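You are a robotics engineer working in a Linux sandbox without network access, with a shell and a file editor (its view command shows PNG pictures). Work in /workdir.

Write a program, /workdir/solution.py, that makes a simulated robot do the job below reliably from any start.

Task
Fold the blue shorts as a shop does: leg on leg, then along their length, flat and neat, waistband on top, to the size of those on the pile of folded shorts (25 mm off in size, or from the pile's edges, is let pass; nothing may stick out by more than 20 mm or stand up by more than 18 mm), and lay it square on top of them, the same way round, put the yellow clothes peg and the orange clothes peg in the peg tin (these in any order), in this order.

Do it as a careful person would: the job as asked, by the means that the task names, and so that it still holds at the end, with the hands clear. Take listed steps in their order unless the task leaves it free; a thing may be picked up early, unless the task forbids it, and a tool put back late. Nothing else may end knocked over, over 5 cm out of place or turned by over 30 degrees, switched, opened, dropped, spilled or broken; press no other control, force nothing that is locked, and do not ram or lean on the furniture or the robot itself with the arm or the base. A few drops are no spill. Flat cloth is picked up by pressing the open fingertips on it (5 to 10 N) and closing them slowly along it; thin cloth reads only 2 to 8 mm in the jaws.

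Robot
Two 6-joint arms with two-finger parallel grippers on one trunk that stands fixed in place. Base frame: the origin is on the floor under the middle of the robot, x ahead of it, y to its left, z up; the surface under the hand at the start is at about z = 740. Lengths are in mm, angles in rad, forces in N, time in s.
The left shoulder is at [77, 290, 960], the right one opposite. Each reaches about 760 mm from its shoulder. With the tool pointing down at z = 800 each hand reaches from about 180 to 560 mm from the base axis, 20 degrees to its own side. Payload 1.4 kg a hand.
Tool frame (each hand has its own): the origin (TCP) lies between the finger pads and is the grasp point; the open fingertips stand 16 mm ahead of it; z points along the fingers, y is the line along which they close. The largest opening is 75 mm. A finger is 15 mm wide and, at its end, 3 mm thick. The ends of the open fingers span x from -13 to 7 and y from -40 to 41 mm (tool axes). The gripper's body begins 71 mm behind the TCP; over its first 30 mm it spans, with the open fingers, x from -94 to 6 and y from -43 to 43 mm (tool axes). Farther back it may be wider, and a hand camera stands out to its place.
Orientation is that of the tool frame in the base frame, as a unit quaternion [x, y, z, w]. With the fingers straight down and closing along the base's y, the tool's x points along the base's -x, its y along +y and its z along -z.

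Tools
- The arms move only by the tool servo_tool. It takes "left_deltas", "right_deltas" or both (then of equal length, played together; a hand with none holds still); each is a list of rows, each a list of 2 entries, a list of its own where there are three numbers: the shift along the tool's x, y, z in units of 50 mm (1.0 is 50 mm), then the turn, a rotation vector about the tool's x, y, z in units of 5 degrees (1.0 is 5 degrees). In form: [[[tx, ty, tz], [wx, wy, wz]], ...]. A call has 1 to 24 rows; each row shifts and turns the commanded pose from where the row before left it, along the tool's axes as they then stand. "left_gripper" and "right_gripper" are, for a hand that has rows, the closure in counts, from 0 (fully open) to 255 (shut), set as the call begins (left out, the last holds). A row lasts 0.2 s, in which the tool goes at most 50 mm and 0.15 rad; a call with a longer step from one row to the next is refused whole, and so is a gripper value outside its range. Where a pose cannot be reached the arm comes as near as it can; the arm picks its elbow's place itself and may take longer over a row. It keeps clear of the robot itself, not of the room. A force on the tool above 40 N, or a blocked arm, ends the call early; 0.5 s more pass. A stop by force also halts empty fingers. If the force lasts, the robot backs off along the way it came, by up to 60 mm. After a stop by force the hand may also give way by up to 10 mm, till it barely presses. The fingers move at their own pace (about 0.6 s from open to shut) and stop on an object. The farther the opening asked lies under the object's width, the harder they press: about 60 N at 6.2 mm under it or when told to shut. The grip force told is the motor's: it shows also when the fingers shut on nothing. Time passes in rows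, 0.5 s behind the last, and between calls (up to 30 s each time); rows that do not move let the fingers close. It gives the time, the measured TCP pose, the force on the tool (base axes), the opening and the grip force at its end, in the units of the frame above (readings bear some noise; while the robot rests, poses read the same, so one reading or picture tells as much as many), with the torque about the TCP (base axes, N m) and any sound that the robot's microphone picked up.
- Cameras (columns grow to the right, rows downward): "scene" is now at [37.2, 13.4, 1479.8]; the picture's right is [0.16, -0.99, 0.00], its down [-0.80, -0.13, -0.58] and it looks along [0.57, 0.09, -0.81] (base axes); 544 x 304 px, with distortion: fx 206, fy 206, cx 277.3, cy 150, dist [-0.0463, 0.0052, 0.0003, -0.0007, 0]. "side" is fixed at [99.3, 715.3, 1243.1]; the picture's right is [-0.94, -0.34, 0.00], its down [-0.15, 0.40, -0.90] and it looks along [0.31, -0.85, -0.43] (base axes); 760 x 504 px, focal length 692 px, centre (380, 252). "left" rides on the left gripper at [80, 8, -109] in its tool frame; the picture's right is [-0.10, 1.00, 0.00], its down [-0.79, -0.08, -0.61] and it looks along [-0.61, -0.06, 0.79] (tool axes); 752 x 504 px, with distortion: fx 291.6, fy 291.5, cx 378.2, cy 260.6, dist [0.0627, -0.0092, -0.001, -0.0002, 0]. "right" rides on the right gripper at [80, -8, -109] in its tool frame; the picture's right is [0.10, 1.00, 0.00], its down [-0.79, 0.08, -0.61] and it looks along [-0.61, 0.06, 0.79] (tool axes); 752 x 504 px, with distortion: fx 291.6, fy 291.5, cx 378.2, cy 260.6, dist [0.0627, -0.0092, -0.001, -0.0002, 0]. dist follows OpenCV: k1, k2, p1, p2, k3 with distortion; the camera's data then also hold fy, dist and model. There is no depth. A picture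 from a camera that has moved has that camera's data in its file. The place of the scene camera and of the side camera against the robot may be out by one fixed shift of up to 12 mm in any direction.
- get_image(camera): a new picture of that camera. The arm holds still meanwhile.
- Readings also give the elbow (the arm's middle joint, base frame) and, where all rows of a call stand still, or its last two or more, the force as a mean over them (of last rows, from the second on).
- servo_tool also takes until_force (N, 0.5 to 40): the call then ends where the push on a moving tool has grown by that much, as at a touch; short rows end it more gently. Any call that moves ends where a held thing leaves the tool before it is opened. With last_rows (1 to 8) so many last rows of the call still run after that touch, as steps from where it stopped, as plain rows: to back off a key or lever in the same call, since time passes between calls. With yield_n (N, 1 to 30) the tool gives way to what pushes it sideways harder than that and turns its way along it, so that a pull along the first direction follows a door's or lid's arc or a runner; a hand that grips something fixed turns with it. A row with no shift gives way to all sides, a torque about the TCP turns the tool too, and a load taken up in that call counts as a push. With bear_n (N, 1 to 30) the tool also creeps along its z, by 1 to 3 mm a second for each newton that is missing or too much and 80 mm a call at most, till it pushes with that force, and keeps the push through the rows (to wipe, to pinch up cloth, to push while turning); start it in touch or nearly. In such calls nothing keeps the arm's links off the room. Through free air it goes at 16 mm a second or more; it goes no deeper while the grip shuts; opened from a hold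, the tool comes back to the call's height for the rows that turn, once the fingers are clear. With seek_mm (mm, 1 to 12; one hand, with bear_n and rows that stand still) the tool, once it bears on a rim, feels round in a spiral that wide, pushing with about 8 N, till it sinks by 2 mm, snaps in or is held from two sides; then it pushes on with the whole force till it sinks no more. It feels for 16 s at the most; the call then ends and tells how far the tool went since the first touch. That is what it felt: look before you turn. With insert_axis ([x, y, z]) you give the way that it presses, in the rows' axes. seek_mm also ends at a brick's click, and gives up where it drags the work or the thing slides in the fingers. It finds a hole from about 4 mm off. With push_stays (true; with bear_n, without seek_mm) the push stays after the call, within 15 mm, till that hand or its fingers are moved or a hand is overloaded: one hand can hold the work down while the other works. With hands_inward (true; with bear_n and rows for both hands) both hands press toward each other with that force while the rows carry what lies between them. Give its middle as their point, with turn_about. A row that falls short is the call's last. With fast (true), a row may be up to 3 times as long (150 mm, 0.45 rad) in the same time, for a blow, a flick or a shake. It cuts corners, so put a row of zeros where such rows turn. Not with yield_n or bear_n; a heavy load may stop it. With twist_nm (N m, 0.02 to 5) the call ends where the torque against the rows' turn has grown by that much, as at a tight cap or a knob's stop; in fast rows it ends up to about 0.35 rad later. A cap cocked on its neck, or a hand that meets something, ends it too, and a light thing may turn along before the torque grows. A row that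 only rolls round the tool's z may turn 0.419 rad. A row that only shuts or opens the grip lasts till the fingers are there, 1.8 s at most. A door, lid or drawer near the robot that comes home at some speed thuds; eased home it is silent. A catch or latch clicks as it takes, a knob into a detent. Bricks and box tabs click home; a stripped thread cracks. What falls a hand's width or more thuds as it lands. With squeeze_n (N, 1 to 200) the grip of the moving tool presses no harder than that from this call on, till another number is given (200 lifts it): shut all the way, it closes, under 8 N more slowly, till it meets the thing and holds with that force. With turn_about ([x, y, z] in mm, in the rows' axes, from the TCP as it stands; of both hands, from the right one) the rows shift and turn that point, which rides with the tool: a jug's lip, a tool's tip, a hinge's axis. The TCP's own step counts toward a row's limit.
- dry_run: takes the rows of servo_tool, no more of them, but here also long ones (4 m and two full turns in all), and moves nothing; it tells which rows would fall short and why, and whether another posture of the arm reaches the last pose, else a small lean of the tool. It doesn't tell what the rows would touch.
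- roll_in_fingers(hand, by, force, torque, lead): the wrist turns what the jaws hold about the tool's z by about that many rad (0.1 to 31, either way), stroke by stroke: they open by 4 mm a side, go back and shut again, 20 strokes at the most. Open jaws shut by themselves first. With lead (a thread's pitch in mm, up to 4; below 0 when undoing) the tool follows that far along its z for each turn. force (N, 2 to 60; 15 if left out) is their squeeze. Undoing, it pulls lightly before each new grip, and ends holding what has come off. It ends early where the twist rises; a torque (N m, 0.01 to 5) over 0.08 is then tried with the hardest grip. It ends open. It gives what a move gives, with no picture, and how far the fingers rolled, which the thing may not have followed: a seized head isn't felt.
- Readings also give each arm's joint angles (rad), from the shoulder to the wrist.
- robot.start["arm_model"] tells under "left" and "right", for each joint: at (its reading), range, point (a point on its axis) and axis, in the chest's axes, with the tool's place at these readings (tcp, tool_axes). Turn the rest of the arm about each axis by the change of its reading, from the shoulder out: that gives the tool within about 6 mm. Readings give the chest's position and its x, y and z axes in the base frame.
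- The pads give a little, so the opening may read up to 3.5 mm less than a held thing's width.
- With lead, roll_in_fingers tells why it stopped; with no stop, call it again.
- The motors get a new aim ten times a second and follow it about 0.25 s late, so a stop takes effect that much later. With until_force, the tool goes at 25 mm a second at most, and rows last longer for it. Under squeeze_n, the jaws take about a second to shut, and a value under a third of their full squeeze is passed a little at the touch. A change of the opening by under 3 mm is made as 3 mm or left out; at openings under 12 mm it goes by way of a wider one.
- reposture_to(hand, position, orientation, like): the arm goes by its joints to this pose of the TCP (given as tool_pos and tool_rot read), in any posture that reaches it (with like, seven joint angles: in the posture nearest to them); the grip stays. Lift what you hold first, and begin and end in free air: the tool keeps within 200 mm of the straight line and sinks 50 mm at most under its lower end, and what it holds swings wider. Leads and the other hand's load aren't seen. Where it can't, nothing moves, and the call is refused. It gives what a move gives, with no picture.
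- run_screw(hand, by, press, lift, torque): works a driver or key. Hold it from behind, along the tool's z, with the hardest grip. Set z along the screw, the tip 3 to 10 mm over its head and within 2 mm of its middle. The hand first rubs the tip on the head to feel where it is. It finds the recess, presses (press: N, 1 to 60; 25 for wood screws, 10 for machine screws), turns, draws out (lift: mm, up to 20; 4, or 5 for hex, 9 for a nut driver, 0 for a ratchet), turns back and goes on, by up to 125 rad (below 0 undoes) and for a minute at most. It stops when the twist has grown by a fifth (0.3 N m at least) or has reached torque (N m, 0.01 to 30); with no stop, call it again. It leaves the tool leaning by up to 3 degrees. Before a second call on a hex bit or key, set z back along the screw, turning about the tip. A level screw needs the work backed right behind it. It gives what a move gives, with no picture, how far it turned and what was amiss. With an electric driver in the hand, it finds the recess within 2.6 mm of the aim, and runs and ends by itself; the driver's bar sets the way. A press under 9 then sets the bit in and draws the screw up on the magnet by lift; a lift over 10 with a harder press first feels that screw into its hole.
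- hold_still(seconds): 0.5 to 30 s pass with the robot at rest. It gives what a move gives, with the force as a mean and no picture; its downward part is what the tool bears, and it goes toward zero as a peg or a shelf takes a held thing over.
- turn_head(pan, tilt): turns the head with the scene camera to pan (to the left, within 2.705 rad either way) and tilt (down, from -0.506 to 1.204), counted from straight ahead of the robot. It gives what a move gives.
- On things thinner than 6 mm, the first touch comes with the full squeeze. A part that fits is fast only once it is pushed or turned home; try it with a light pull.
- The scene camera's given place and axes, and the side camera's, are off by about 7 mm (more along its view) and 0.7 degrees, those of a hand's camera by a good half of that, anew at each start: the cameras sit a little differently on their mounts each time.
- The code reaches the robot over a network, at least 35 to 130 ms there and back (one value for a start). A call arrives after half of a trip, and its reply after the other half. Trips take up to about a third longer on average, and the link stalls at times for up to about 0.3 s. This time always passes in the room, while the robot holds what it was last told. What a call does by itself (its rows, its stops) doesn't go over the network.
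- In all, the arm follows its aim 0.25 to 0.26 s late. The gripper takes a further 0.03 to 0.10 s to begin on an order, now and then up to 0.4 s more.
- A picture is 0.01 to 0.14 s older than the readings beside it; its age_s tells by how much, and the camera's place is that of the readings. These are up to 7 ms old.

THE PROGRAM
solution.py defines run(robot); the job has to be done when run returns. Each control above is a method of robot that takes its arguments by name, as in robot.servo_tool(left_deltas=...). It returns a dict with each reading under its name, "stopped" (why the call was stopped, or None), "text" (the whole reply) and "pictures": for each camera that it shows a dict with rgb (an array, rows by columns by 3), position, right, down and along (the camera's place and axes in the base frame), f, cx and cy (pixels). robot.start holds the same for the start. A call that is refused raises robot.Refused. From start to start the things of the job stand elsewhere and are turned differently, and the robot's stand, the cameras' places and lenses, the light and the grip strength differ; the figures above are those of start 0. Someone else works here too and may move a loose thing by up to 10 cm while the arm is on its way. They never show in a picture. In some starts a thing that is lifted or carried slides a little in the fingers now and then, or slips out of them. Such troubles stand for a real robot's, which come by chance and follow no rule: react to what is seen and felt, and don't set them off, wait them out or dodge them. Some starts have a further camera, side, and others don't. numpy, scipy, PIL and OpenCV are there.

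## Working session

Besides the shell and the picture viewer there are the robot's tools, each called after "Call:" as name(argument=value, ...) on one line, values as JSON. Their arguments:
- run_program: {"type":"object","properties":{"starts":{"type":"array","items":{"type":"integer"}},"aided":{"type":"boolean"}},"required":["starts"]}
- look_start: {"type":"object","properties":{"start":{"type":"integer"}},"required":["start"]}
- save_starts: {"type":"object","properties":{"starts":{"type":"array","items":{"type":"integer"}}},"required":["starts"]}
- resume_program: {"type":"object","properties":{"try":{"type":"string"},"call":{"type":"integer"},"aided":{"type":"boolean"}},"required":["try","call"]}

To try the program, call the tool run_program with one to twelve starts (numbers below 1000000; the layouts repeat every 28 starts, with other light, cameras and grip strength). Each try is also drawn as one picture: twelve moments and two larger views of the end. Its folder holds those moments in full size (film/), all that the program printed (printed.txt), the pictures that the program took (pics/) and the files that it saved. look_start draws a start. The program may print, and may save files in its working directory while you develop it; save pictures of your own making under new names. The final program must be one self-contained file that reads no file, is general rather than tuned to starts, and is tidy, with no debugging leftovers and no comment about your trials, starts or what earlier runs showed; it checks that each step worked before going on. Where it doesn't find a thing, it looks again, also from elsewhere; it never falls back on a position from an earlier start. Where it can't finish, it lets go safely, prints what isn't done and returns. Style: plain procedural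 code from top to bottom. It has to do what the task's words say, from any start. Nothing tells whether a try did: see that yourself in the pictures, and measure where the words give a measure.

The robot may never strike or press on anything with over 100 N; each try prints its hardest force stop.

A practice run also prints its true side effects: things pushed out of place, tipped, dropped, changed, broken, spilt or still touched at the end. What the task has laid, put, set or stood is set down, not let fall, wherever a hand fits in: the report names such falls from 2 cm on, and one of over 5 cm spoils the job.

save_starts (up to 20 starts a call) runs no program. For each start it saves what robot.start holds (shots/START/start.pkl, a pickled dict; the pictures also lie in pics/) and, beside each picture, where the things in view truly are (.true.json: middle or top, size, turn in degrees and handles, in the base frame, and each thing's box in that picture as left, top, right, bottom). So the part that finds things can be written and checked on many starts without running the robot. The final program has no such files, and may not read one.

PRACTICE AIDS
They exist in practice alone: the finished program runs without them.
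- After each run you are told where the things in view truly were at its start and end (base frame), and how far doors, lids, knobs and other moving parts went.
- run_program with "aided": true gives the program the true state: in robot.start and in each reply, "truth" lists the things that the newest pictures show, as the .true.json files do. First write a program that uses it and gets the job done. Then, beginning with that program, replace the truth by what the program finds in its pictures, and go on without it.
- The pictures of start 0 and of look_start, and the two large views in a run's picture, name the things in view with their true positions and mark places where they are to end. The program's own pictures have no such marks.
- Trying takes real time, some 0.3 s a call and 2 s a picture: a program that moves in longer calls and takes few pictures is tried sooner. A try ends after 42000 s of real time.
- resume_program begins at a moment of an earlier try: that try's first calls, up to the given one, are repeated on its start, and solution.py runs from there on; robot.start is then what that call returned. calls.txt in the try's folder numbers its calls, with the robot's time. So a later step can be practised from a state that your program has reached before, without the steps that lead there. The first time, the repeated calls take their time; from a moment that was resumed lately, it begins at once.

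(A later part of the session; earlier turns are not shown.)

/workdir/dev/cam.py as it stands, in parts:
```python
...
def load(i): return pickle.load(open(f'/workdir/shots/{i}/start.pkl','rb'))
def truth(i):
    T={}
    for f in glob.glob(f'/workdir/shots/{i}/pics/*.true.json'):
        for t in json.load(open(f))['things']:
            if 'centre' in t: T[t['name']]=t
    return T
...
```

```bash
cd /workdir/dev; cat > ik.py <<'E'
import numpy as np
from scipy.spatial.transform import Rotation as Rot
BASE={'left':np.array([60.,300.,960.]),'right':np.array([60.,-300.,960.])}
LO=np.array([-2.583,-1.536,0.035,-1.536,0.035,-2.059]); HI=np.array([3.019,2.059,3.054,1.536,3.107,2.059])
def pose(yaw=0,tilt=0,side=0):
    "yaw: heading of the tool's -x (deg); tilt: fingers lean toward that heading; side: lean about the tool's x"
    return (Rot.from_euler('z',yaw,degrees=True)*Rot.from_euler('y',180-tilt,degrees=True)*Rot.from_euler('x',side,degrees=True)).as_matrix()
def ik(h,p,R):
    w=np.asarray(p)-166.3*R[:,2]-44.1*R[:,0]-BASE[h]
    az=np.arctan2(w[1],w[0]); e=np.array([np.cos(az),np.sin(az),0]); n=np.array([-e[1],e[0],0])
    ur,uz,un=R[:,2]@e,R[2,2],R[:,2]@n
    pitch=np.arctan2(ur,uz)
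    if pitch<-np.pi/2: pitch+=2*np.pi
    r=w@e-20-74*np.sin(pitch); z=w[2]-74*np.cos(pitch)
    d=np.hypot(r,z); L1,L2=264,252.2
    c=(d*d-L1*L1-L2*L2)/(2*L1*L2)
    if abs(c)>1: return None,d
    b=np.arccos(c)
    q1=np.arctan2(r,z)-np.arctan2(L2*np.sin(b),L1+L2*np.cos(b))
    q3=b+np.arctan2(60,245); q4=pitch-q1-q3
    q5=np.pi/2+np.arcsin(np.clip(un,-1,1))
    x5=np.cos(pitch)*e-np.sin(pitch)*np.array([0,0,1.]); y5=np.cross(R[:,2],x5)
    q6=np.arctan2(R[:,0]@y5,R[:,0]@x5)
    return np.array([az,q1,q3,q4,q5,q6]),d
def ok(h,p,R,dmax=510,m=0.05):
    q,d=ik(h,p,R)
    return q is not None and d<=dmax and (q[1:]>LO[1:]+m).all() and (q[1:]<HI[1:]-m).all()
if __name__=='__main__':
    from cam import load
    s=load(0)
    np.set_printoptions(precision=3,suppress=True)
    for h in BASE: print(ik(h,s[h+'_tool_pos'],Rot.from_quat(s[h+'_tool_rot']).as_matrix()),s[h+'_joint angles'])
    for z in (755,790,850,950,1050):
      print(z,[(t,min([r for r in range(50,900,5) if ok('left',[60+r,300,z],pose(0,t))],default=0),max([r for r in range(50,900,5) if ok('left',[60+r,300,z],pose(0,t))],default=0)) for t in (-20,0,15,30,40,45,60,90)])
    for z in (755,790,850,950,1050):
      print('side',z,[(t,max([r for r in range(50,900,5) if ok('left',[60+r,300,z],pose(90,0,-t)) or ok('left',[60+r,300,z],pose(90,0,t))],default=0)) for t in (0,15,30,40,45,60,75,90)])
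E
python3 ik.py
cat > lib0.py <<'E'
import time, pickle
import numpy as np, cv2
from scipy.spatial.transform import Rotation as Rot, Slerp
np.set_printoptions(precision=1,suppress=True,linewidth=200)
HANDS=('left','right')
def pose(yaw=0,tilt=0,side=0):
    return (Rot.from_euler('z',yaw,degrees=True)*Rot.from_euler('y',180-tilt,degrees=True)*Rot.from_euler('x',side,degrees=True)).as_matrix()
S={}
def note(r):
    if 'left_tool_pos' in r: S['r']=r
    return r
def meas(h):
    return np.array(S['r'][h+'_tool_pos'],float),Rot.from_quat(S['r'][h+'_tool_rot']).as_matrix()
def init(robot):
    S['robot']=robot; note(robot.start)
    S['cmd']={h:meas(h) for h in HANDS}
def rows_for(start,path):
    p,R=start; rows=[]
    for p2,R2 in path:
        rows.append([(R.T@(p2-p)/50).tolist(),(np.degrees(Rot.from_matrix(R.T@R2).as_rotvec())/5).tolist()])
        p,R=p2,R2
    return rows
def show(tag=''):
    r=S['r']; out=f"{tag} t={r['time_s']} stop={r['stopped']}"
    for h in HANDS:
        p,R=meas(h); pc,Rc=S['cmd'][h]
        out+=f"\n    {h[0]} p={p} p-cmd={p-pc} rot={np.degrees(Rot.from_matrix(R@Rc.T).as_rotvec())} F={r[h+'_wrist_force']} w={r[h+'_grip_width']} gf={r[h+'_gripper_force']}"
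    print(out)
def play(paths,grip=None,**kw):
    n=max(len(v) for v in paths.values())
    for a in range(0,n,24):
        args=dict(kw)
        for h,path in paths.items():
            path=(list(path)+[path[-1]]*n)[:n][a:a+24]
            args[h+'_deltas']=rows_for(S['cmd'][h],path)
            if grip and h in grip: args[h+'_gripper']=int(grip[h])
            S['cmd'][h]=path[-1]
        r=note(S['robot'].servo_tool(**args))
        if r['stopped']: break
    return r
def line(a,b,n):
    sl=Slerp([0,1],Rot.from_matrix([a[1],b[1]]))
    return [(a[0]+(b[0]-a[0])*k/n,sl(k/n).as_matrix()) for k in range(1,n+1)]
def move(goals,step=35,turn=0.12,grip=None,**kw):
    G={h:(np.array(g[0],float),S['cmd'][h][1] if g[1] is None else g[1]) for h,g in goals.items()}
    n=1
    for h,(p,R) in G.items():
        pc,Rc=S['cmd'][h]
        n=max(n,int(np.ceil(np.linalg.norm(p-pc)/step)),int(np.ceil(Rot.from_matrix(Rc.T@R).magnitude()/turn)))
    return play({h:line(S['cmd'][h],G[h],n) for h in G},grip,**kw)
def still(hands,n,grip=None,**kw):
    return play({h:[S['cmd'][h]]*n for h in hands},grip,**kw)
def pic(c):
    r=S['robot'].get_image(camera=c); S['last']=r
    return r['pictures'][c]
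def tr(r=None):
    r=r or S['last']
    for t in r.get('truth',[]):
        if t['name']=='blue shorts': print('   truth',{k:v for k,v in t.items() if k not in('name','box','corners')})
E
cat > e1.py <<'E'
def run(robot):
    init(robot); t0=time.time()
    r=robot.dry_run(left_deltas=[[[0,0,0],[0,0,0]],[[-20,0,0],[0,0,0]]]); print(r.keys()); print(r['text'])
    r=still(HANDS,2); print(r['text']); print(r['pictures'].keys()); show('still')
    r=still(HANDS,2); show('still')
    move({'left':([400,330,900],pose(0,0)),'right':([300,-300,950],pose(0,0))}); show('m1')
    r=still(HANDS,2); show('still')
    move({'left':([450,420,800],pose(0,15))}); show('m2')
    move({'left':([450,420,770],pose(0,15))}); show('m3')
    pic('left'); print(S['last'].keys()); tr()
    r=still(['left'],6,bear_n=7); print(r['text']); show('bear')
    for g in (60,120,180,255):
        r=still(['left'],3,grip={'left':g},bear_n=7); show('close %d'%g)
    pic('left'); pic('side')
    p,R=meas('left')
    S['cmd']['left']=(p,S['cmd']['left'][1])
    for z in (800,860,950):
        move({'left':([450,420,z],None)},step=15); show('lift'); pic('side'); tr()
    pic('scene'); tr()
    print('real',time.time()-t0)
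E
cat lib0.py e1.py > ../solution.py
```

```text
(array([-0.527,  0.246,  1.45 ,  1.436,  1.581, -0.511]), np.float64(424.6959893998116)) [0.527, 0.244, 0.0, 1.452, 1.435, 1.581, 0.511]
(array([0.344, 0.324, 1.564, 1.251, 1.578, 0.336]), np.float64(407.21573088261647)) [0.346, 0.325, 0.0, 1.564, 1.251, 1.566, 0.335]
755 [(-20, 50, 400), (0, 70, 480), (15, 130, 545), (30, 200, 610), (40, 240, 650), (45, 260, 665), (60, 330, 710), (90, 595, 740)]
790 [(-20, 50, 390), (0, 50, 480), (15, 105, 540), (30, 180, 605), (40, 230, 645), (45, 255, 665), (60, 305, 715), (90, 580, 750)]
850 [(-20, 50, 360), (0, 50, 465), (15, 50, 530), (30, 75, 595), (40, 120, 640), (45, 195, 660), (60, 295, 710), (90, 545, 765)]
950 [(-20, 60, 230), (0, 50, 405), (15, 50, 490), (30, 50, 560), (40, 75, 605), (45, 90, 630), (60, 165, 690), (90, 355, 765)]
1050 [(-20, 0, 0), (0, 0, 0), (15, 145, 395), (30, 90, 495), (40, 75, 550), (45, 90, 575), (60, 125, 650), (90, 225, 750)]
side 755 [(0, 525), (15, 585), (30, 645), (40, 680), (45, 695), (60, 725), (75, 740), (90, 725)]
side 790 [(0, 520), (15, 585), (30, 645), (40, 680), (45, 695), (60, 730), (75, 745), (90, 735)]
side 850 [(0, 510), (15, 575), (30, 635), (40, 675), (45, 690), (60, 735), (75, 755), (90, 755)]
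side 950 [(0, 445), (15, 535), (30, 605), (40, 650), (45, 670), (60, 720), (75, 755), (90, 765)]
side 1050 [(0, 0), (15, 455), (30, 550), (40, 600), (45, 625), (60, 690), (75, 735), (90, 760)]
```

Call:
run_program(starts=[0], aided=true)

```text
start 0: the program ran to its end; ended at 26 s after 22 calls; force stops 0; side effects: line shorts is still touched; picture: runs/003_start0/film.png
truly, at the start (base frame, mm): blue shorts middle [503.0, 260.0, 743.0], its own corners (two of the hem, then the upper outer ends) [[265.0, -57.0, 746.0], [265.0, 577.0, 746.0], [745.0, 458.0, 747.0], [744.0, 65.0, 750.0]], the middle of its top edge [745.0, 260.0, 743.0], 100% lying open; yellow clothes peg middle [325.0, -98.0, 748.0], turned -11.0 degrees; peg tin top [324.0, -249.0, 744.0], turned -90.0 degrees; orange clothes peg middle [333.0, -160.0, 748.0], turned 8.0 degrees; peg tin middle [324.0, -249.0, 765.0], turned -90.0 degrees; folded red shorts middle [547.0, -245.0, 764.0], turned -89.0 degrees; folded beige shorts middle [540.0, -239.0, 748.0], turned -91.0 degrees; red stopper middle [393.0, -445.0, 785.0], turned -90.0 degrees; green stopper middle [445.0, -445.0, 785.0], turned -90.0 degrees; mustard lid middle [506.0, -445.0, 774.0], turned -90.0 degrees; cruet post middle [565.0, -445.0, 806.0], turned -90.0 degrees; mustard pot middle [385.0, -555.0, 762.0], turned -90.0 degrees
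truly, at the end (base frame, mm): blue shorts middle [486.0, 288.0, 771.0], its own corners (two of the hem, then the upper outer ends) [[270.0, -31.0, 744.0], [387.0, 531.0, 742.0], [625.0, 516.0, 744.0], [727.0, 140.0, 749.0]], the middle of its top edge [704.0, 334.0, 742.0], 74% lying open; yellow clothes peg middle [325.0, -98.0, 748.0], turned -11.0 degrees; peg tin top [324.0, -249.0, 744.0], turned -90.0 degrees; orange clothes peg middle [333.0, -160.0, 748.0], turned 8.0 degrees; peg tin middle [324.0, -249.0, 765.0], turned -90.0 degrees; red stopper middle [393.0, -445.0, 785.0], turned -90.0 degrees; green stopper middle [445.0, -445.0, 785.0], turned -90.0 degrees; mustard lid middle [506.0, -445.0, 774.0], turned -90.0 degrees; folded red shorts middle [547.0, -245.0, 764.0], turned -89.0 degrees; folded beige shorts middle [540.0, -239.0, 748.0], turned -91.0 degrees; mustard pot middle [385.0, -555.0, 762.0], turned -90.0 degrees; cruet post middle [565.0, -445.0, 806.0], turned -90.0 degrees; blue liner middle [385.0, -635.0, 767.0], turned -90.0 degrees; gallery plate middle [525.0, -582.0, 748.0], turned -90.0 degrees
 rot=[ 0.8 -0.4  0.8] F=[-6.6, -0.4, 8.8] w=55.9 gf=0.0
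    r p=[ 299.8 -298.4  949.4] p-cmd=[-0.2  1.6 -0.6] rot=[-0.1  1.1 -0.2] F=[4.5, 1.2, 1.7] w=75.0 gf=0.1
close 120 t=13.1 stop=None
    l p=[459.4 422.1 759.2] p-cmd=[  9.4   2.1 -10.8] rot=[ 0.8 -0.8  0.7] F=[-7.2, -1.4, 9.1] w=39.5 gf=0.2
    r p=[ 299.8 -298.8  949.7] p-cmd=[-0.2  1.2 -0.3] rot=[-0.1  1.1 -0.2] F=[5.1, 0.3, 2.1] w=75.0 gf=0.2
close 180 t=15.0 stop=None
    l p=[461.6 422.  759.2] p-cmd=[ 11.6   2.  -10.8] rot=[ 1.  -1.2  0.6] F=[-4.8, -0.4, 9.5] w=20.4 gf=1.0
    r p=[ 299.7 -298.9  949.6] p-cmd=[-0.3  1.1 -0.4] rot=[-0.1  1.1 -0.2] F=[3.9, 0.8, 1.3] w=75.0 gf=0.0
close 255 t=21.0 stop=None
    l p=[463.  421.4 759. ] p-cmd=[ 13.    1.4 -11. ] rot=[ 0.5 -1.4  0.4] F=[-4.6, -1.1, 9.7] w=4.8 gf=17.5
    r p=[ 299.3 -298.9  949.5] p-cmd=[-0.7  1.1 -0.5] rot=[-0.1  1.1 -0.2] F=[4.8, 0.6, 0.9] w=75.0 gf=0.1
lift t=22.5 stop=None
    l p=[455.  420.3 770.1] p-cmd=[  5.    0.3 -29.9] rot=[ 0.5 -1.1  0.6] F=[5.2, 1.4, -2.5] w=4.8 gf=16.0
    r p=[ 299.4 -298.9  949.3] p-cmd=[-0.6  1.1 -0.7] rot=[-0.1  1.1 -0.2] F=[5.3, 0.8, 0.2] w=75.0 gf=0.1
   truth {'centre': [504.0, 261.0, 743.0], 'top_z': 772.0, 'own_corners': [[267.0, -50.0, 744.0], [296.0, 577.0, 743.0], [736.0, 463.0, 746.0], [741.0, 68.0, 749.0]], 'lies_open': 0.97, 'neck': [743.0, 264.0, 743.0]}
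lift t=24.0 stop=None
    l p=[442.8 415.9 822.4] p-cmd=[ -7.2  -4.1 -37.6] rot=[-0.3  1.   0.7] F=[0.3, -0.6, -2.9] w=4.6 gf=17.0
    r p=[ 299.4 -298.9  949.2] p-cmd=[-0.6  1.1 -0.8] rot=[-0.1  1.1 -0.2] F=[3.5, 0.0, 0.5] w=75.0 gf=0.1
   truth {'centre': [495.0, 266.0, 750.0], 'top_z': 818.0, 'own_corners': [[267.0, -50.0, 744.0], [306.0, 576.0, 745.0], [704.0, 481.0, 745.0], [740.0, 88.0, 749.0]], 'lies_open': 0.93, 'neck': [730.0, 284.0, 743.0]}
lift t=25.8 stop=None
    l p=[444.  415.5 910. ] p-cmd=[ -6.   -4.5 -40. ] rot=[-0.5  1.7  0.5] F=[0.6, -0.4, -2.9] w=4.6 gf=15.9
    r p=[ 299.3 -298.9  949.2] p-cmd=[-0.7  1.1 -0.8] rot=[-0.1  1.1 -0.2] F=[3.5, -0.1, 1.1] w=75.0 gf=0.0
   truth {'centre': [487.0, 288.0, 771.0], 'top_z': 905.0, 'own_corners': [[270.0, -31.0, 744.0], [387.0, 531.0, 742.0], [625.0, 515.0, 744.0], [727.0, 139.0, 749.0]], 'lies_open': 0.74, 'neck': [704.0, 334.0, 742.0]}
   truth {'centre': [486.0, 288.0, 771.0], 'top_z': 905.0, 'own_corners': [[270.0, -31.0, 744.0], [387.0, 531.0, 742.0], [625.0, 516.0, 744.0], [727.0, 140.0, 749.0]], 'lies_open': 0.74, 'neck': [704.0, 334.0, 742.0]}
real 183.49493837356567
```

```bash
cd /workdir; ls runs/003_start0 runs/003_start0/*/; head -c 4500 runs/003_start0/printed.txt; head -30 runs/003_start0/calls.txt | cut -c1-150
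```

```text
runs/003_start0:
calls.txt
film
film.png
pics
printed.txt
solution.py

runs/003_start0/film/:
00_0s.png
01_0s.png
02_7s.png
03_7s.png
04_13s.png
05_13s.png
06_21s.png
07_21s.png
08_26s.png
09_26s.png
10_26s.png
11_26s.png

runs/003_start0/pics/:
000_left.json
000_left.png
000_right.json
000_right.png
000_scene.json
000_scene.png
000_side.json
000_side.png
009_left.json
009_left.png
017_left.json
017_left.png
018_side.json
018_side.png
020_side.json
020_side.png
022_side.json
022_side.png
024_side.json
024_side.png
025_scene.json
025_scene.png
dict_keys(['stopped', 'text', 'left hand would fall short', 'truth', 'pictures'])
left hand would fall short: row 2 (row 2: joint 4 at its end (1 is at the shoulder); short by 930.0 mm and 0.0 rad; no clear posture reaches the last pose from here)
time_s: 1.1
left_tool_pos: [308.4, 132.7, 1004.1]
left_tool_rot: [0.008, 1.0, 0.002, 0.007]
left_wrist_force: [-0.2, 1.1, -0.2]
left_mean force: [-0.07, -0.26, -0.34]
left_torque: [0.01, 0.02, 0.02]
left_grip_width: 75.0
left_gripper_force: 0.0
left_joint angles: [0.527, 0.244, 0.0, 1.452, 1.435, 1.581, 0.511]
left_elbow: [133.1, 258.0, 1215.9]
right_tool_pos: [350.9, -179.1, 950.4]
right_tool_rot: [-0.005, 1.0, 0.004, 0.0]
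right_wrist_force: [-0.6, 0.5, -0.2]
right_mean force: [0.07, -0.32, 0.1]
right_torque: [0.04, 0.0, 0.02]
right_grip_width: 75.0
right_gripper_force: 0.1
right_joint angles: [0.344, 0.325, 0.0, 1.564, 1.251, 1.564, 0.335]
right_elbow: [158.0, -265.0, 1210.2]
left joints allow a turn about the tool's z of: [2.618, -1.571]
right joints allow a turn about the tool's z of: [1.745, -2.443]
chest position: [0.1, -0.1, 959.9]
chest axes: [[1.0, 0.0, 0.0], [0.0, 1.0, 0.0], [0.0, 0.0, 1.0]]
head pan, tilt: [0.161, 0.951]
dict_keys([])
still t=1.1 stop=None
    l p=[ 308.4  132.7 1004.1] p-cmd=[0.1 0.2 0. ] rot=[0. 0. 0.] F=[-0.2, 1.1, -0.2] w=75.0 gf=0.0
    r p=[ 350.9 -179.1  950.4] p-cmd=[ 0.1  0.1 -0.1] rot=[-0.  -0.   0.1] F=[-0.6, 0.5, -0.2] w=75.0 gf=0.1
still t=2.0 stop=None
    l p=[ 308.4  132.7 1004.1] p-cmd=[0.1 0.2 0. ] rot=[0. 0. 0.] F=[-0.2, -0.4, 0.7] w=75.0 gf=0.1
    r p=[ 350.9 -179.1  950.4] p-cmd=[ 0.1  0.1 -0.1] rot=[-0.  -0.   0.1] F=[0.4, 0.3, -0.2] w=75.0 gf=0.0
m1 t=4.0 stop=None
    l p=[390.8 329.8 900.9] p-cmd=[-9.2 -0.2  0.9] rot=[0.7 1.3 1.6] F=[-5.1, -0.9, -1.8] w=75.0 gf=0.1
    r p=[ 300.4 -297.9  949.7] p-cmd=[ 0.4  2.1 -0.3] rot=[ 0.   1.1 -0.8] F=[4.6, 1.1, 2.0] w=75.0 gf=0.0
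still t=5.0 stop=None
    l p=[392.7 331.1 901.5] p-cmd=[-7.3  1.1  1.5] rot=[0.6 0.8 0.7] F=[-6.2, -1.7, -1.3] w=75.0 gf=0.1
    r p=[ 300.3 -298.3  949.6] p-cmd=[ 0.3  1.7 -0.4] rot=[-0.1  1.1 -0.2] F=[5.8, -0.4, 1.3] w=75.0 gf=0.1
m2 t=6.6 stop=None
    l p=[446.4 418.9 809. ] p-cmd=[-3.6 -1.1  9. ] rot=[0.5 0.9 1.5] F=[0.8, -0.1, 1.3] w=75.0 gf=0.0
    r p=[ 300.1 -298.3  949.6] p-cmd=[ 0.1  1.7 -0.4] rot=[-0.1  1.1 -0.2] F=[4.8, 0.4, 1.5] w=75.0 gf=0.1
m3 t=7.3 stop=None
    l p=[448.6 418.8 778. ] p-cmd=[-1.4 -1.2  8. ] rot=[0.2 0.4 0.8] F=[1.1, -1.0, 1.6] w=75.0 gf=0.0
    r p=[ 300.1 -298.4  949.5] p-cmd=[ 0.1  1.6 -0.5] rot=[-0.1  1.1 -0.2] F=[4.7, 0.7, 1.4] w=75.0 gf=0.2
dict_keys(['stopped', 'text', 'taken', 'truth', 'pictures'])
   truth {'centre': [503.0, 260.0, 743.0], 'top_z': 757.0, 'own_corners': [[265.0, -57.0, 746.0], [265.0, 577.0, 746.0], [745.0, 458.0, 747.0], [744.0, 65.0, 750.0]], 'lies_open': 1.0, 'neck': [745.0, 260.0, 743.0]}
time_s: 9.2
left_tool_pos: [452.6, 419.7, 760.8]
left_tool_rot: [-0.007, 0.991, 0.005, 0.13]
left_wrist_force: [-4.3, -1.4, 3.8]
left_mean force: [-1.47, -0.96, 2.55]
left_torque: [0.08, 0.07, 0.08]
left_grip_width: 75.0
left_gripper_force: 0.1
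left_joint angles: [-0.293, 0.712, 0.0, 1.765, 0.41, 1.506, -0.272]
left_elbow: [244.0, 356.0, 1160.1]
right_tool_pos: [300.0, -298.4, 949.5]
right_tool_rot: [0.002, 1.0, -0.001, -0.01]
right_wrist_force: [6.3, 0.1, 2.1]
right_mean force: [5.25, 0.48, 1.79]
right_torque: [0.01, 0.04, -0.02]
right_grip_width: 75.0
right_gripper_force: 0.1
right_joint angles: [0.005, 0.072, 0.0, 1.876, 1.213, 1.573, 0.009]
right_elbow: [99.0, -300.0, 1223.1]
left joints allow a turn about the tool's z of: [1.745, -2.443]
chest position: [0.1, -0.1, 959.9]
chest axes: [[1.0, 0.0, 0.0], [0.0, 1.0, 0.0], [0.0, 0.0, 1.0]]
head pan, tilt: [0.161, 0.951]
bear t=9.2 stop=None
    l p=[452.6 419.7 760.8] p-cmd=[ 2.6 -0.3 -9.2] rot=[0.5 0.1 0.9] F=[-4.3, -1.4, 3.8] w=75.0 gf=0.1
    r p=[ 300.  -298.4  949.5] p-cmd=[ 0.   1.6 -0.5] rot=[-0.1  1.1 -0.2] F=[6.3, 0.1, 2.1] w=75.0 gf=0.1
close 60 t=11.4 stop=None
    l p=[457.1 421.9 759.4] p-cmd=[  7.1   1.9 -10.6] rot=[ 0.8 -0.4  0.8] F=[-6.6, -0.4, 8.8] w=55.9 gf=0.0
    r p=[ 299.8 -298.4  949.4] p-cmd=[-0.2  1.6 -0.6] rot=[-0.1  1.1 -0.2] F=[4.5, 1.2, 1.7] w=75.0 gf=0.1
close 120 t=13.1 stop=None
    l p=[459.4 422.1 759.2] p-cmd=[  9.4   2.1 -10.8] rot=[ 0.8 -0.8  0.7] F=[-7.2, -1.4, 9.1] w=39.5 gf=0.2
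    r p=[ 299.8 -298.8  949.7] p-cmd=[-0.2  1.2 -0.3] rot=[-0.1  1.1 -0.2] F=[5.1, 0.3, 2.1] w=75.0 gf=0.2
close 180 t=15.0 stop=None
    l p=1 0.1 s dry_run
2 1.1 s servo_tool
3 2.0 s servo_tool
4 4.0 s servo_tool
5 5.0 s servo_tool
6 6.6 s servo_tool
7 7.3 s servo_tool
8 7.4 s get_image
9 9.2 s servo_tool
10 11.4 s servo_tool
11 13.1 s servo_tool
12 15.0 s servo_tool
13 21.0 s servo_tool
14 21.1 s get_image
15 21.1 s get_image
16 22.5 s servo_tool
17 22.6 s get_image
18 24.0 s servo_tool
19 24.1 s get_image
20 25.8 s servo_tool
21 25.9 s get_image
22 26.0 s get_image
```

View /workdir/runs/003_start0/film.png

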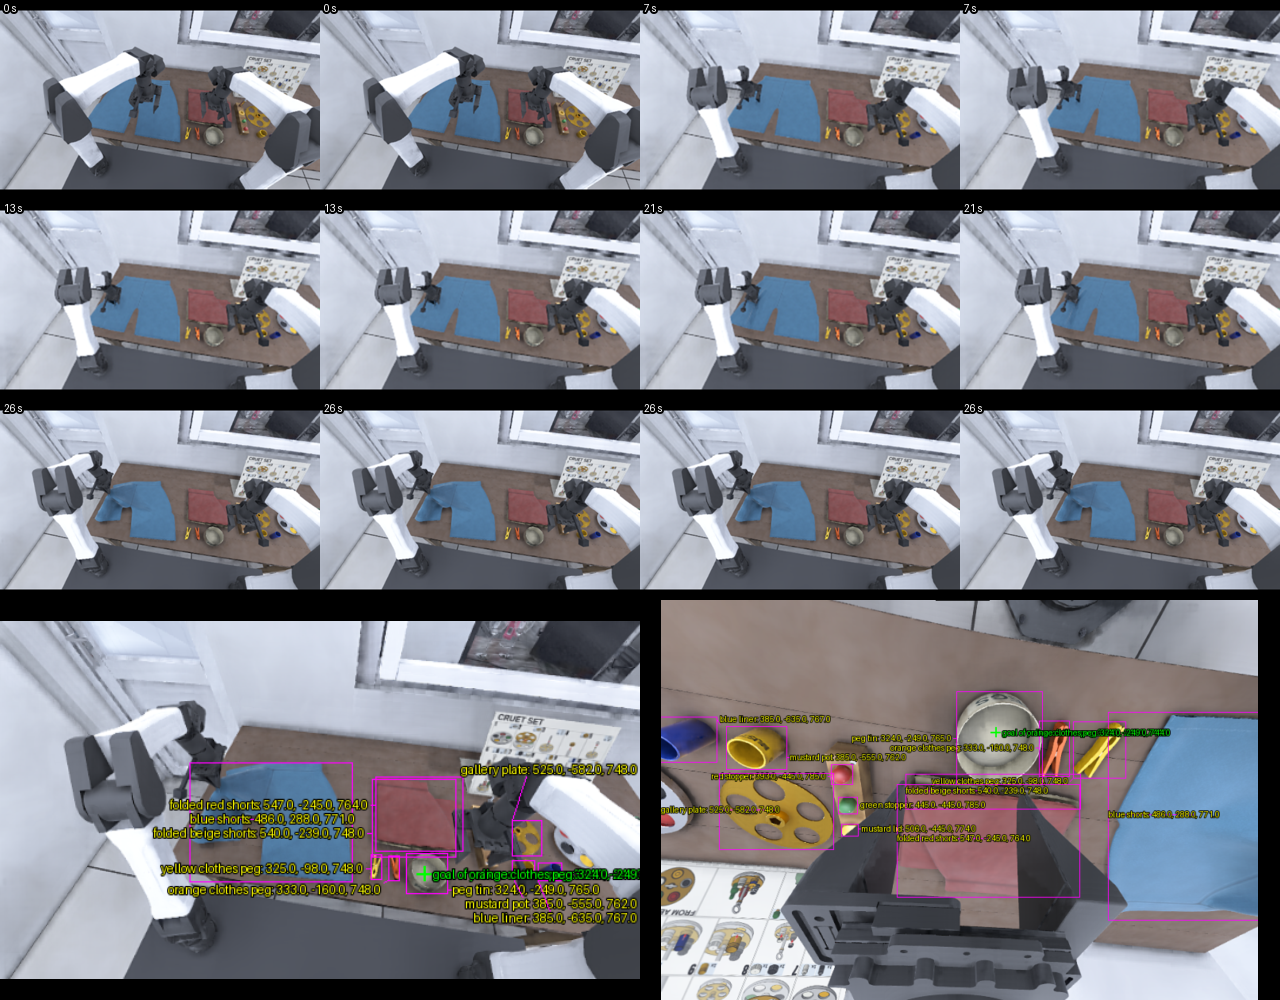

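```bash
cd /workdir; cat > dev/mont.py <<'E'
import sys,cv2,numpy as np,glob,os
# usage: mont.py out cols width files...
out,cols,w=sys.argv[1],int(sys.argv[2]),int(sys.argv[3]); ims=[]
for f in sys.argv[4:]:
    im=cv2.imread(f); h=int(w*0.667)
    s=min(w/im.shape[1],h/im.shape[0]); im=cv2.resize(im,None,fx=s,fy=s,interpolation=cv2.INTER_AREA if s<1 else cv2.INTER_CUBIC)
    c=np.zeros((h,w,3),np.uint8); c[:min(h,im.shape[0]),:min(w,im.shape[1])]=im[:h,:w]
    cv2.putText(c,os.path.basename(f)[:-4],(4,16),0,0.55,(0,0,255),2); ims.append(c)
while len(ims)%cols: ims.append(np.zeros_like(ims[0]))
cv2.imwrite(f'/workdir/view/{out}.png',np.vstack([np.hstack(ims[i:i+cols]) for i in range(0,len(ims),cols)]))
E
cd runs/003_start0/pics; python3 /workdir/dev/mont.py m 3 600 009_left.png 017_left.png 018_side.png 022_side.png 024_side.png 025_scene.png
```

```text
(no output)
```

View /workdir/view/m.png

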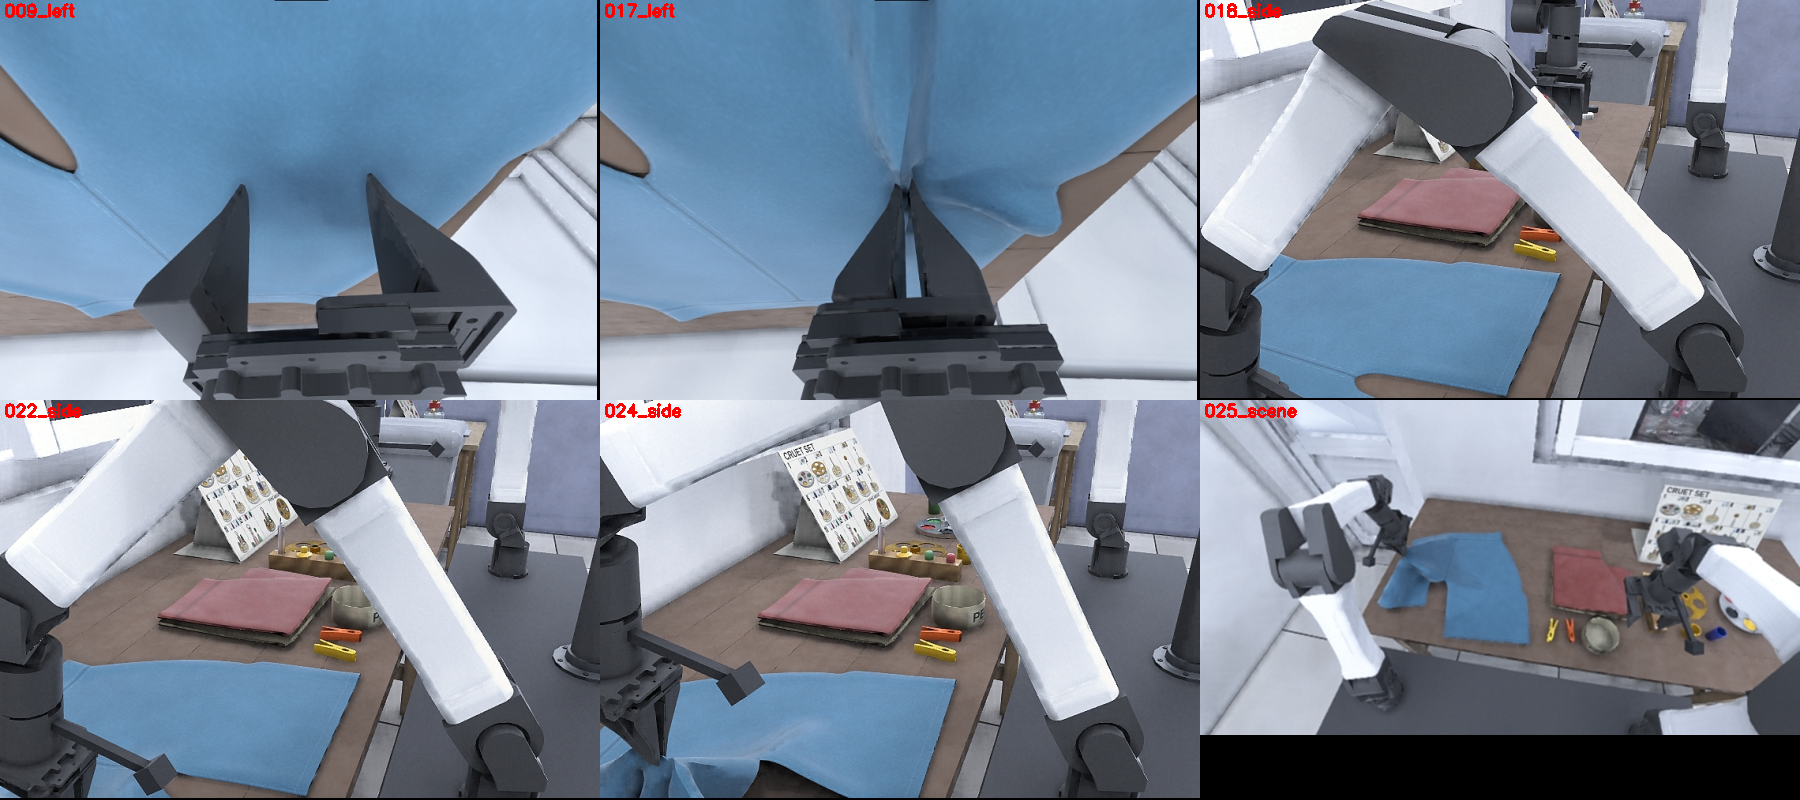

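Call:
save_starts(starts=[56,84,112,140,168,196,224,252,280,308])

```text
shots/56: start.pkl, pics/000_scene.true.json, pics/000_right.true.json, pics/000_left.true.json, pics/000_side.true.json
shots/84: start.pkl, pics/000_scene.true.json, pics/000_right.true.json, pics/000_left.true.json, pics/000_side.true.json
shots/112: start.pkl, pics/000_scene.true.json, pics/000_right.true.json, pics/000_left.true.json, pics/000_side.true.json
shots/140: start.pkl, pics/000_scene.true.json, pics/000_right.true.json, pics/000_left.true.json, pics/000_side.true.json
shots/168: start.pkl, pics/000_scene.true.json, pics/000_right.true.json, pics/000_left.true.json, pics/000_side.true.json
shots/196: start.pkl, pics/000_scene.true.json, pics/000_right.true.json, pics/000_left.true.json, pics/000_side.true.json
shots/224: start.pkl, pics/000_scene.true.json, pics/000_right.true.json, pics/000_left.true.json, pics/000_side.true.json
shots/252: start.pkl, pics/000_scene.true.json, pics/000_right.true.json, pics/000_left.true.json, pics/000_side.true.json
shots/280: start.pkl, pics/000_scene.true.json, pics/000_right.true.json, pics/000_left.true.json, pics/000_side.true.json
shots/308: start.pkl, pics/000_scene.true.json, pics/000_right.true.json, pics/000_left.true.json, pics/000_side.true.json
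```

```bash
cd /workdir/dev; python3 -c "
from cam import *
for i in range(0,309,28):
    s=load(i); print(i,s['pictures']['scene']['f'],s['left_tool_pos'],truth(i)['blue shorts']['centre'],list(s['pictures']))
"
```

```text
0 206.0 [308.3, 132.5, 1004.1] [503.0, 260.0, 743.0] ['scene', 'right', 'left', 'side']
28 275.3 [315.3, 108.3, 951.3] [503.0, 260.0, 743.0] ['scene', 'right', 'left', 'side']
56 234.6 [311.9, 113.6, 972.8] [503.0, 260.0, 743.0] ['scene', 'right', 'left', 'side']
84 234.4 [306.6, 136.1, 951.7] [503.0, 260.0, 743.0] ['scene', 'right', 'left', 'side']
112 217.4 [309.4, 121.0, 994.7] [503.0, 260.0, 743.0] ['scene', 'right', 'left', 'side']
140 264.3 [293.7, 157.3, 984.3] [503.0, 260.0, 743.0] ['scene', 'right', 'left', 'side']
168 219.7 [318.5, 104.1, 950.8] [503.0, 260.0, 743.0] ['scene', 'right', 'left', 'side']
196 264.6 [305.9, 134.0, 984.4] [503.0, 260.0, 743.0] ['scene', 'right', 'left', 'side']
224 253.7 [312.0, 115.3, 951.2] [503.0, 260.0, 743.0] ['scene', 'right', 'left', 'side']
252 211.5 [308.1, 123.0, 994.4] [503.0, 260.0, 743.0] ['scene', 'right', 'left', 'side']
280 227.0 [348.3, 185.5, 950.9] [503.0, 260.0, 743.0] ['scene', 'right', 'left', 'side']
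308 212.6 [253.4, 100.9, 1009.4] [503.0, 260.0, 743.0] ['scene', 'right', 'left', 'side']
```

```bash
cd /workdir/dev; cat >> lib0.py <<'E'
FS=[206.0,275.3,234.6,234.4,217.4,264.3,219.7,264.6,253.7,211.5,227.0,212.6]
def variant(robot):
    f=robot.start['pictures']['scene']['f']
    return int(np.argmin([abs(f-x) for x in FS]))
TIP=np.array([0,0,14.])
def tcp(tip,R): return np.asarray(tip,float)-R@TIP
def tip(h):
    p,R=meas(h); return p+R@TIP
def ctip(h):
    p,R=S['cmd'][h]; return p+R@TIP
def go(goals,**kw):
    G={}
    for h,(t,R) in goals.items():
        R=S['cmd'][h][1] if R is None else R
        G[h]=(tcp(t,R),R)
    return move(G,**kw)
def through(paths,step=30,turn=0.12,**kw):
    "paths: hand -> list of (tip,R) way points, equal length"
    cur={h:S['cmd'][h] for h in paths}; out={h:[] for h in paths}
    for k in range(len(next(iter(paths.values())))):
        G={}
        for h in paths:
            t,R=paths[h][k]; R=cur[h][1] if R is None else R; G[h]=(tcp(t,R),R)
        n=max(max(int(np.ceil(np.linalg.norm(G[h][0]-cur[h][0])/step-1e-6)),int(np.ceil(Rot.from_matrix(cur[h][1].T@G[h][1]).magnitude()/turn)),1) for h in G)
        for h in G: out[h]+=line(cur[h],G[h],n); cur[h]=G[h]
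    return play(out,**kw)
T0=time.time()
def st(tag,hands=('left',)):
    r=S['r']; out=f"{tag} t={r['time_s']} real={time.time()-T0:.0f}"+(f" STOP={r['stopped']}" if r['stopped'] else '')
    for h in hands:
        out+=f" | {h[0]} tip={tip(h)} d={tip(h)-ctip(h)} F={r[h+'_wrist_force']} w={r[h+'_grip_width']} gf={r[h+'_gripper_force']}"
    print(out)
E
cat > e2.py <<'E'
def run(robot):
    init(robot); v=variant(robot); print('variant',v,time.strftime('%X'))
    x0,y0=265,260
    u,V,yaw,H=[(230,250,0,220),(230,250,0,130),(230,250,80,220),(150,275,0,220)][v]
    robot.turn_head(pan=0.2,tilt=1.05)
    R=pose(yaw,15 if yaw==0 else 0)
    P=np.array([x0+u,y0+V,742.])
    go({'left':(P+[0,0,60],R),'right':([330,-230,900],pose(55,25))},step=45); st('above')
    go({'left':(P+[0,0,15],R)}); st('near')
    off=P-tip('left'); off[2]=0
    go({'left':(P+off+[0,0,-22],R)},step=15); st('press')
    pic('left')
    for g in (80,160,255): still(['left'],1,grip={'left':g}); st('close')
    pic('left')
    pts=[(np.array([P[0],y0+V*np.cos(a),748+H*np.sin(a)]),R if yaw==0 else pose(yaw,0,0)) for a in np.linspace(0,np.pi,13)[1:]]
    for k in range(0,12,3):
        through({'left':pts[k:k+3]},step=30); st('arc'); pic('scene'); tr(); pic('right')
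    still(['left'],2,grip={'left':0}); pic('left')
    go({'left':(ctip('left')+[0,0,100],None)}); 
    go({'left':([250,450,980],pose(30,20))},step=45); st('away')
    pic('scene'); tr(); pic('right'); pic('side')
E
cat lib0.py e2.py > ../solution.py
```

```text
(no output)
```

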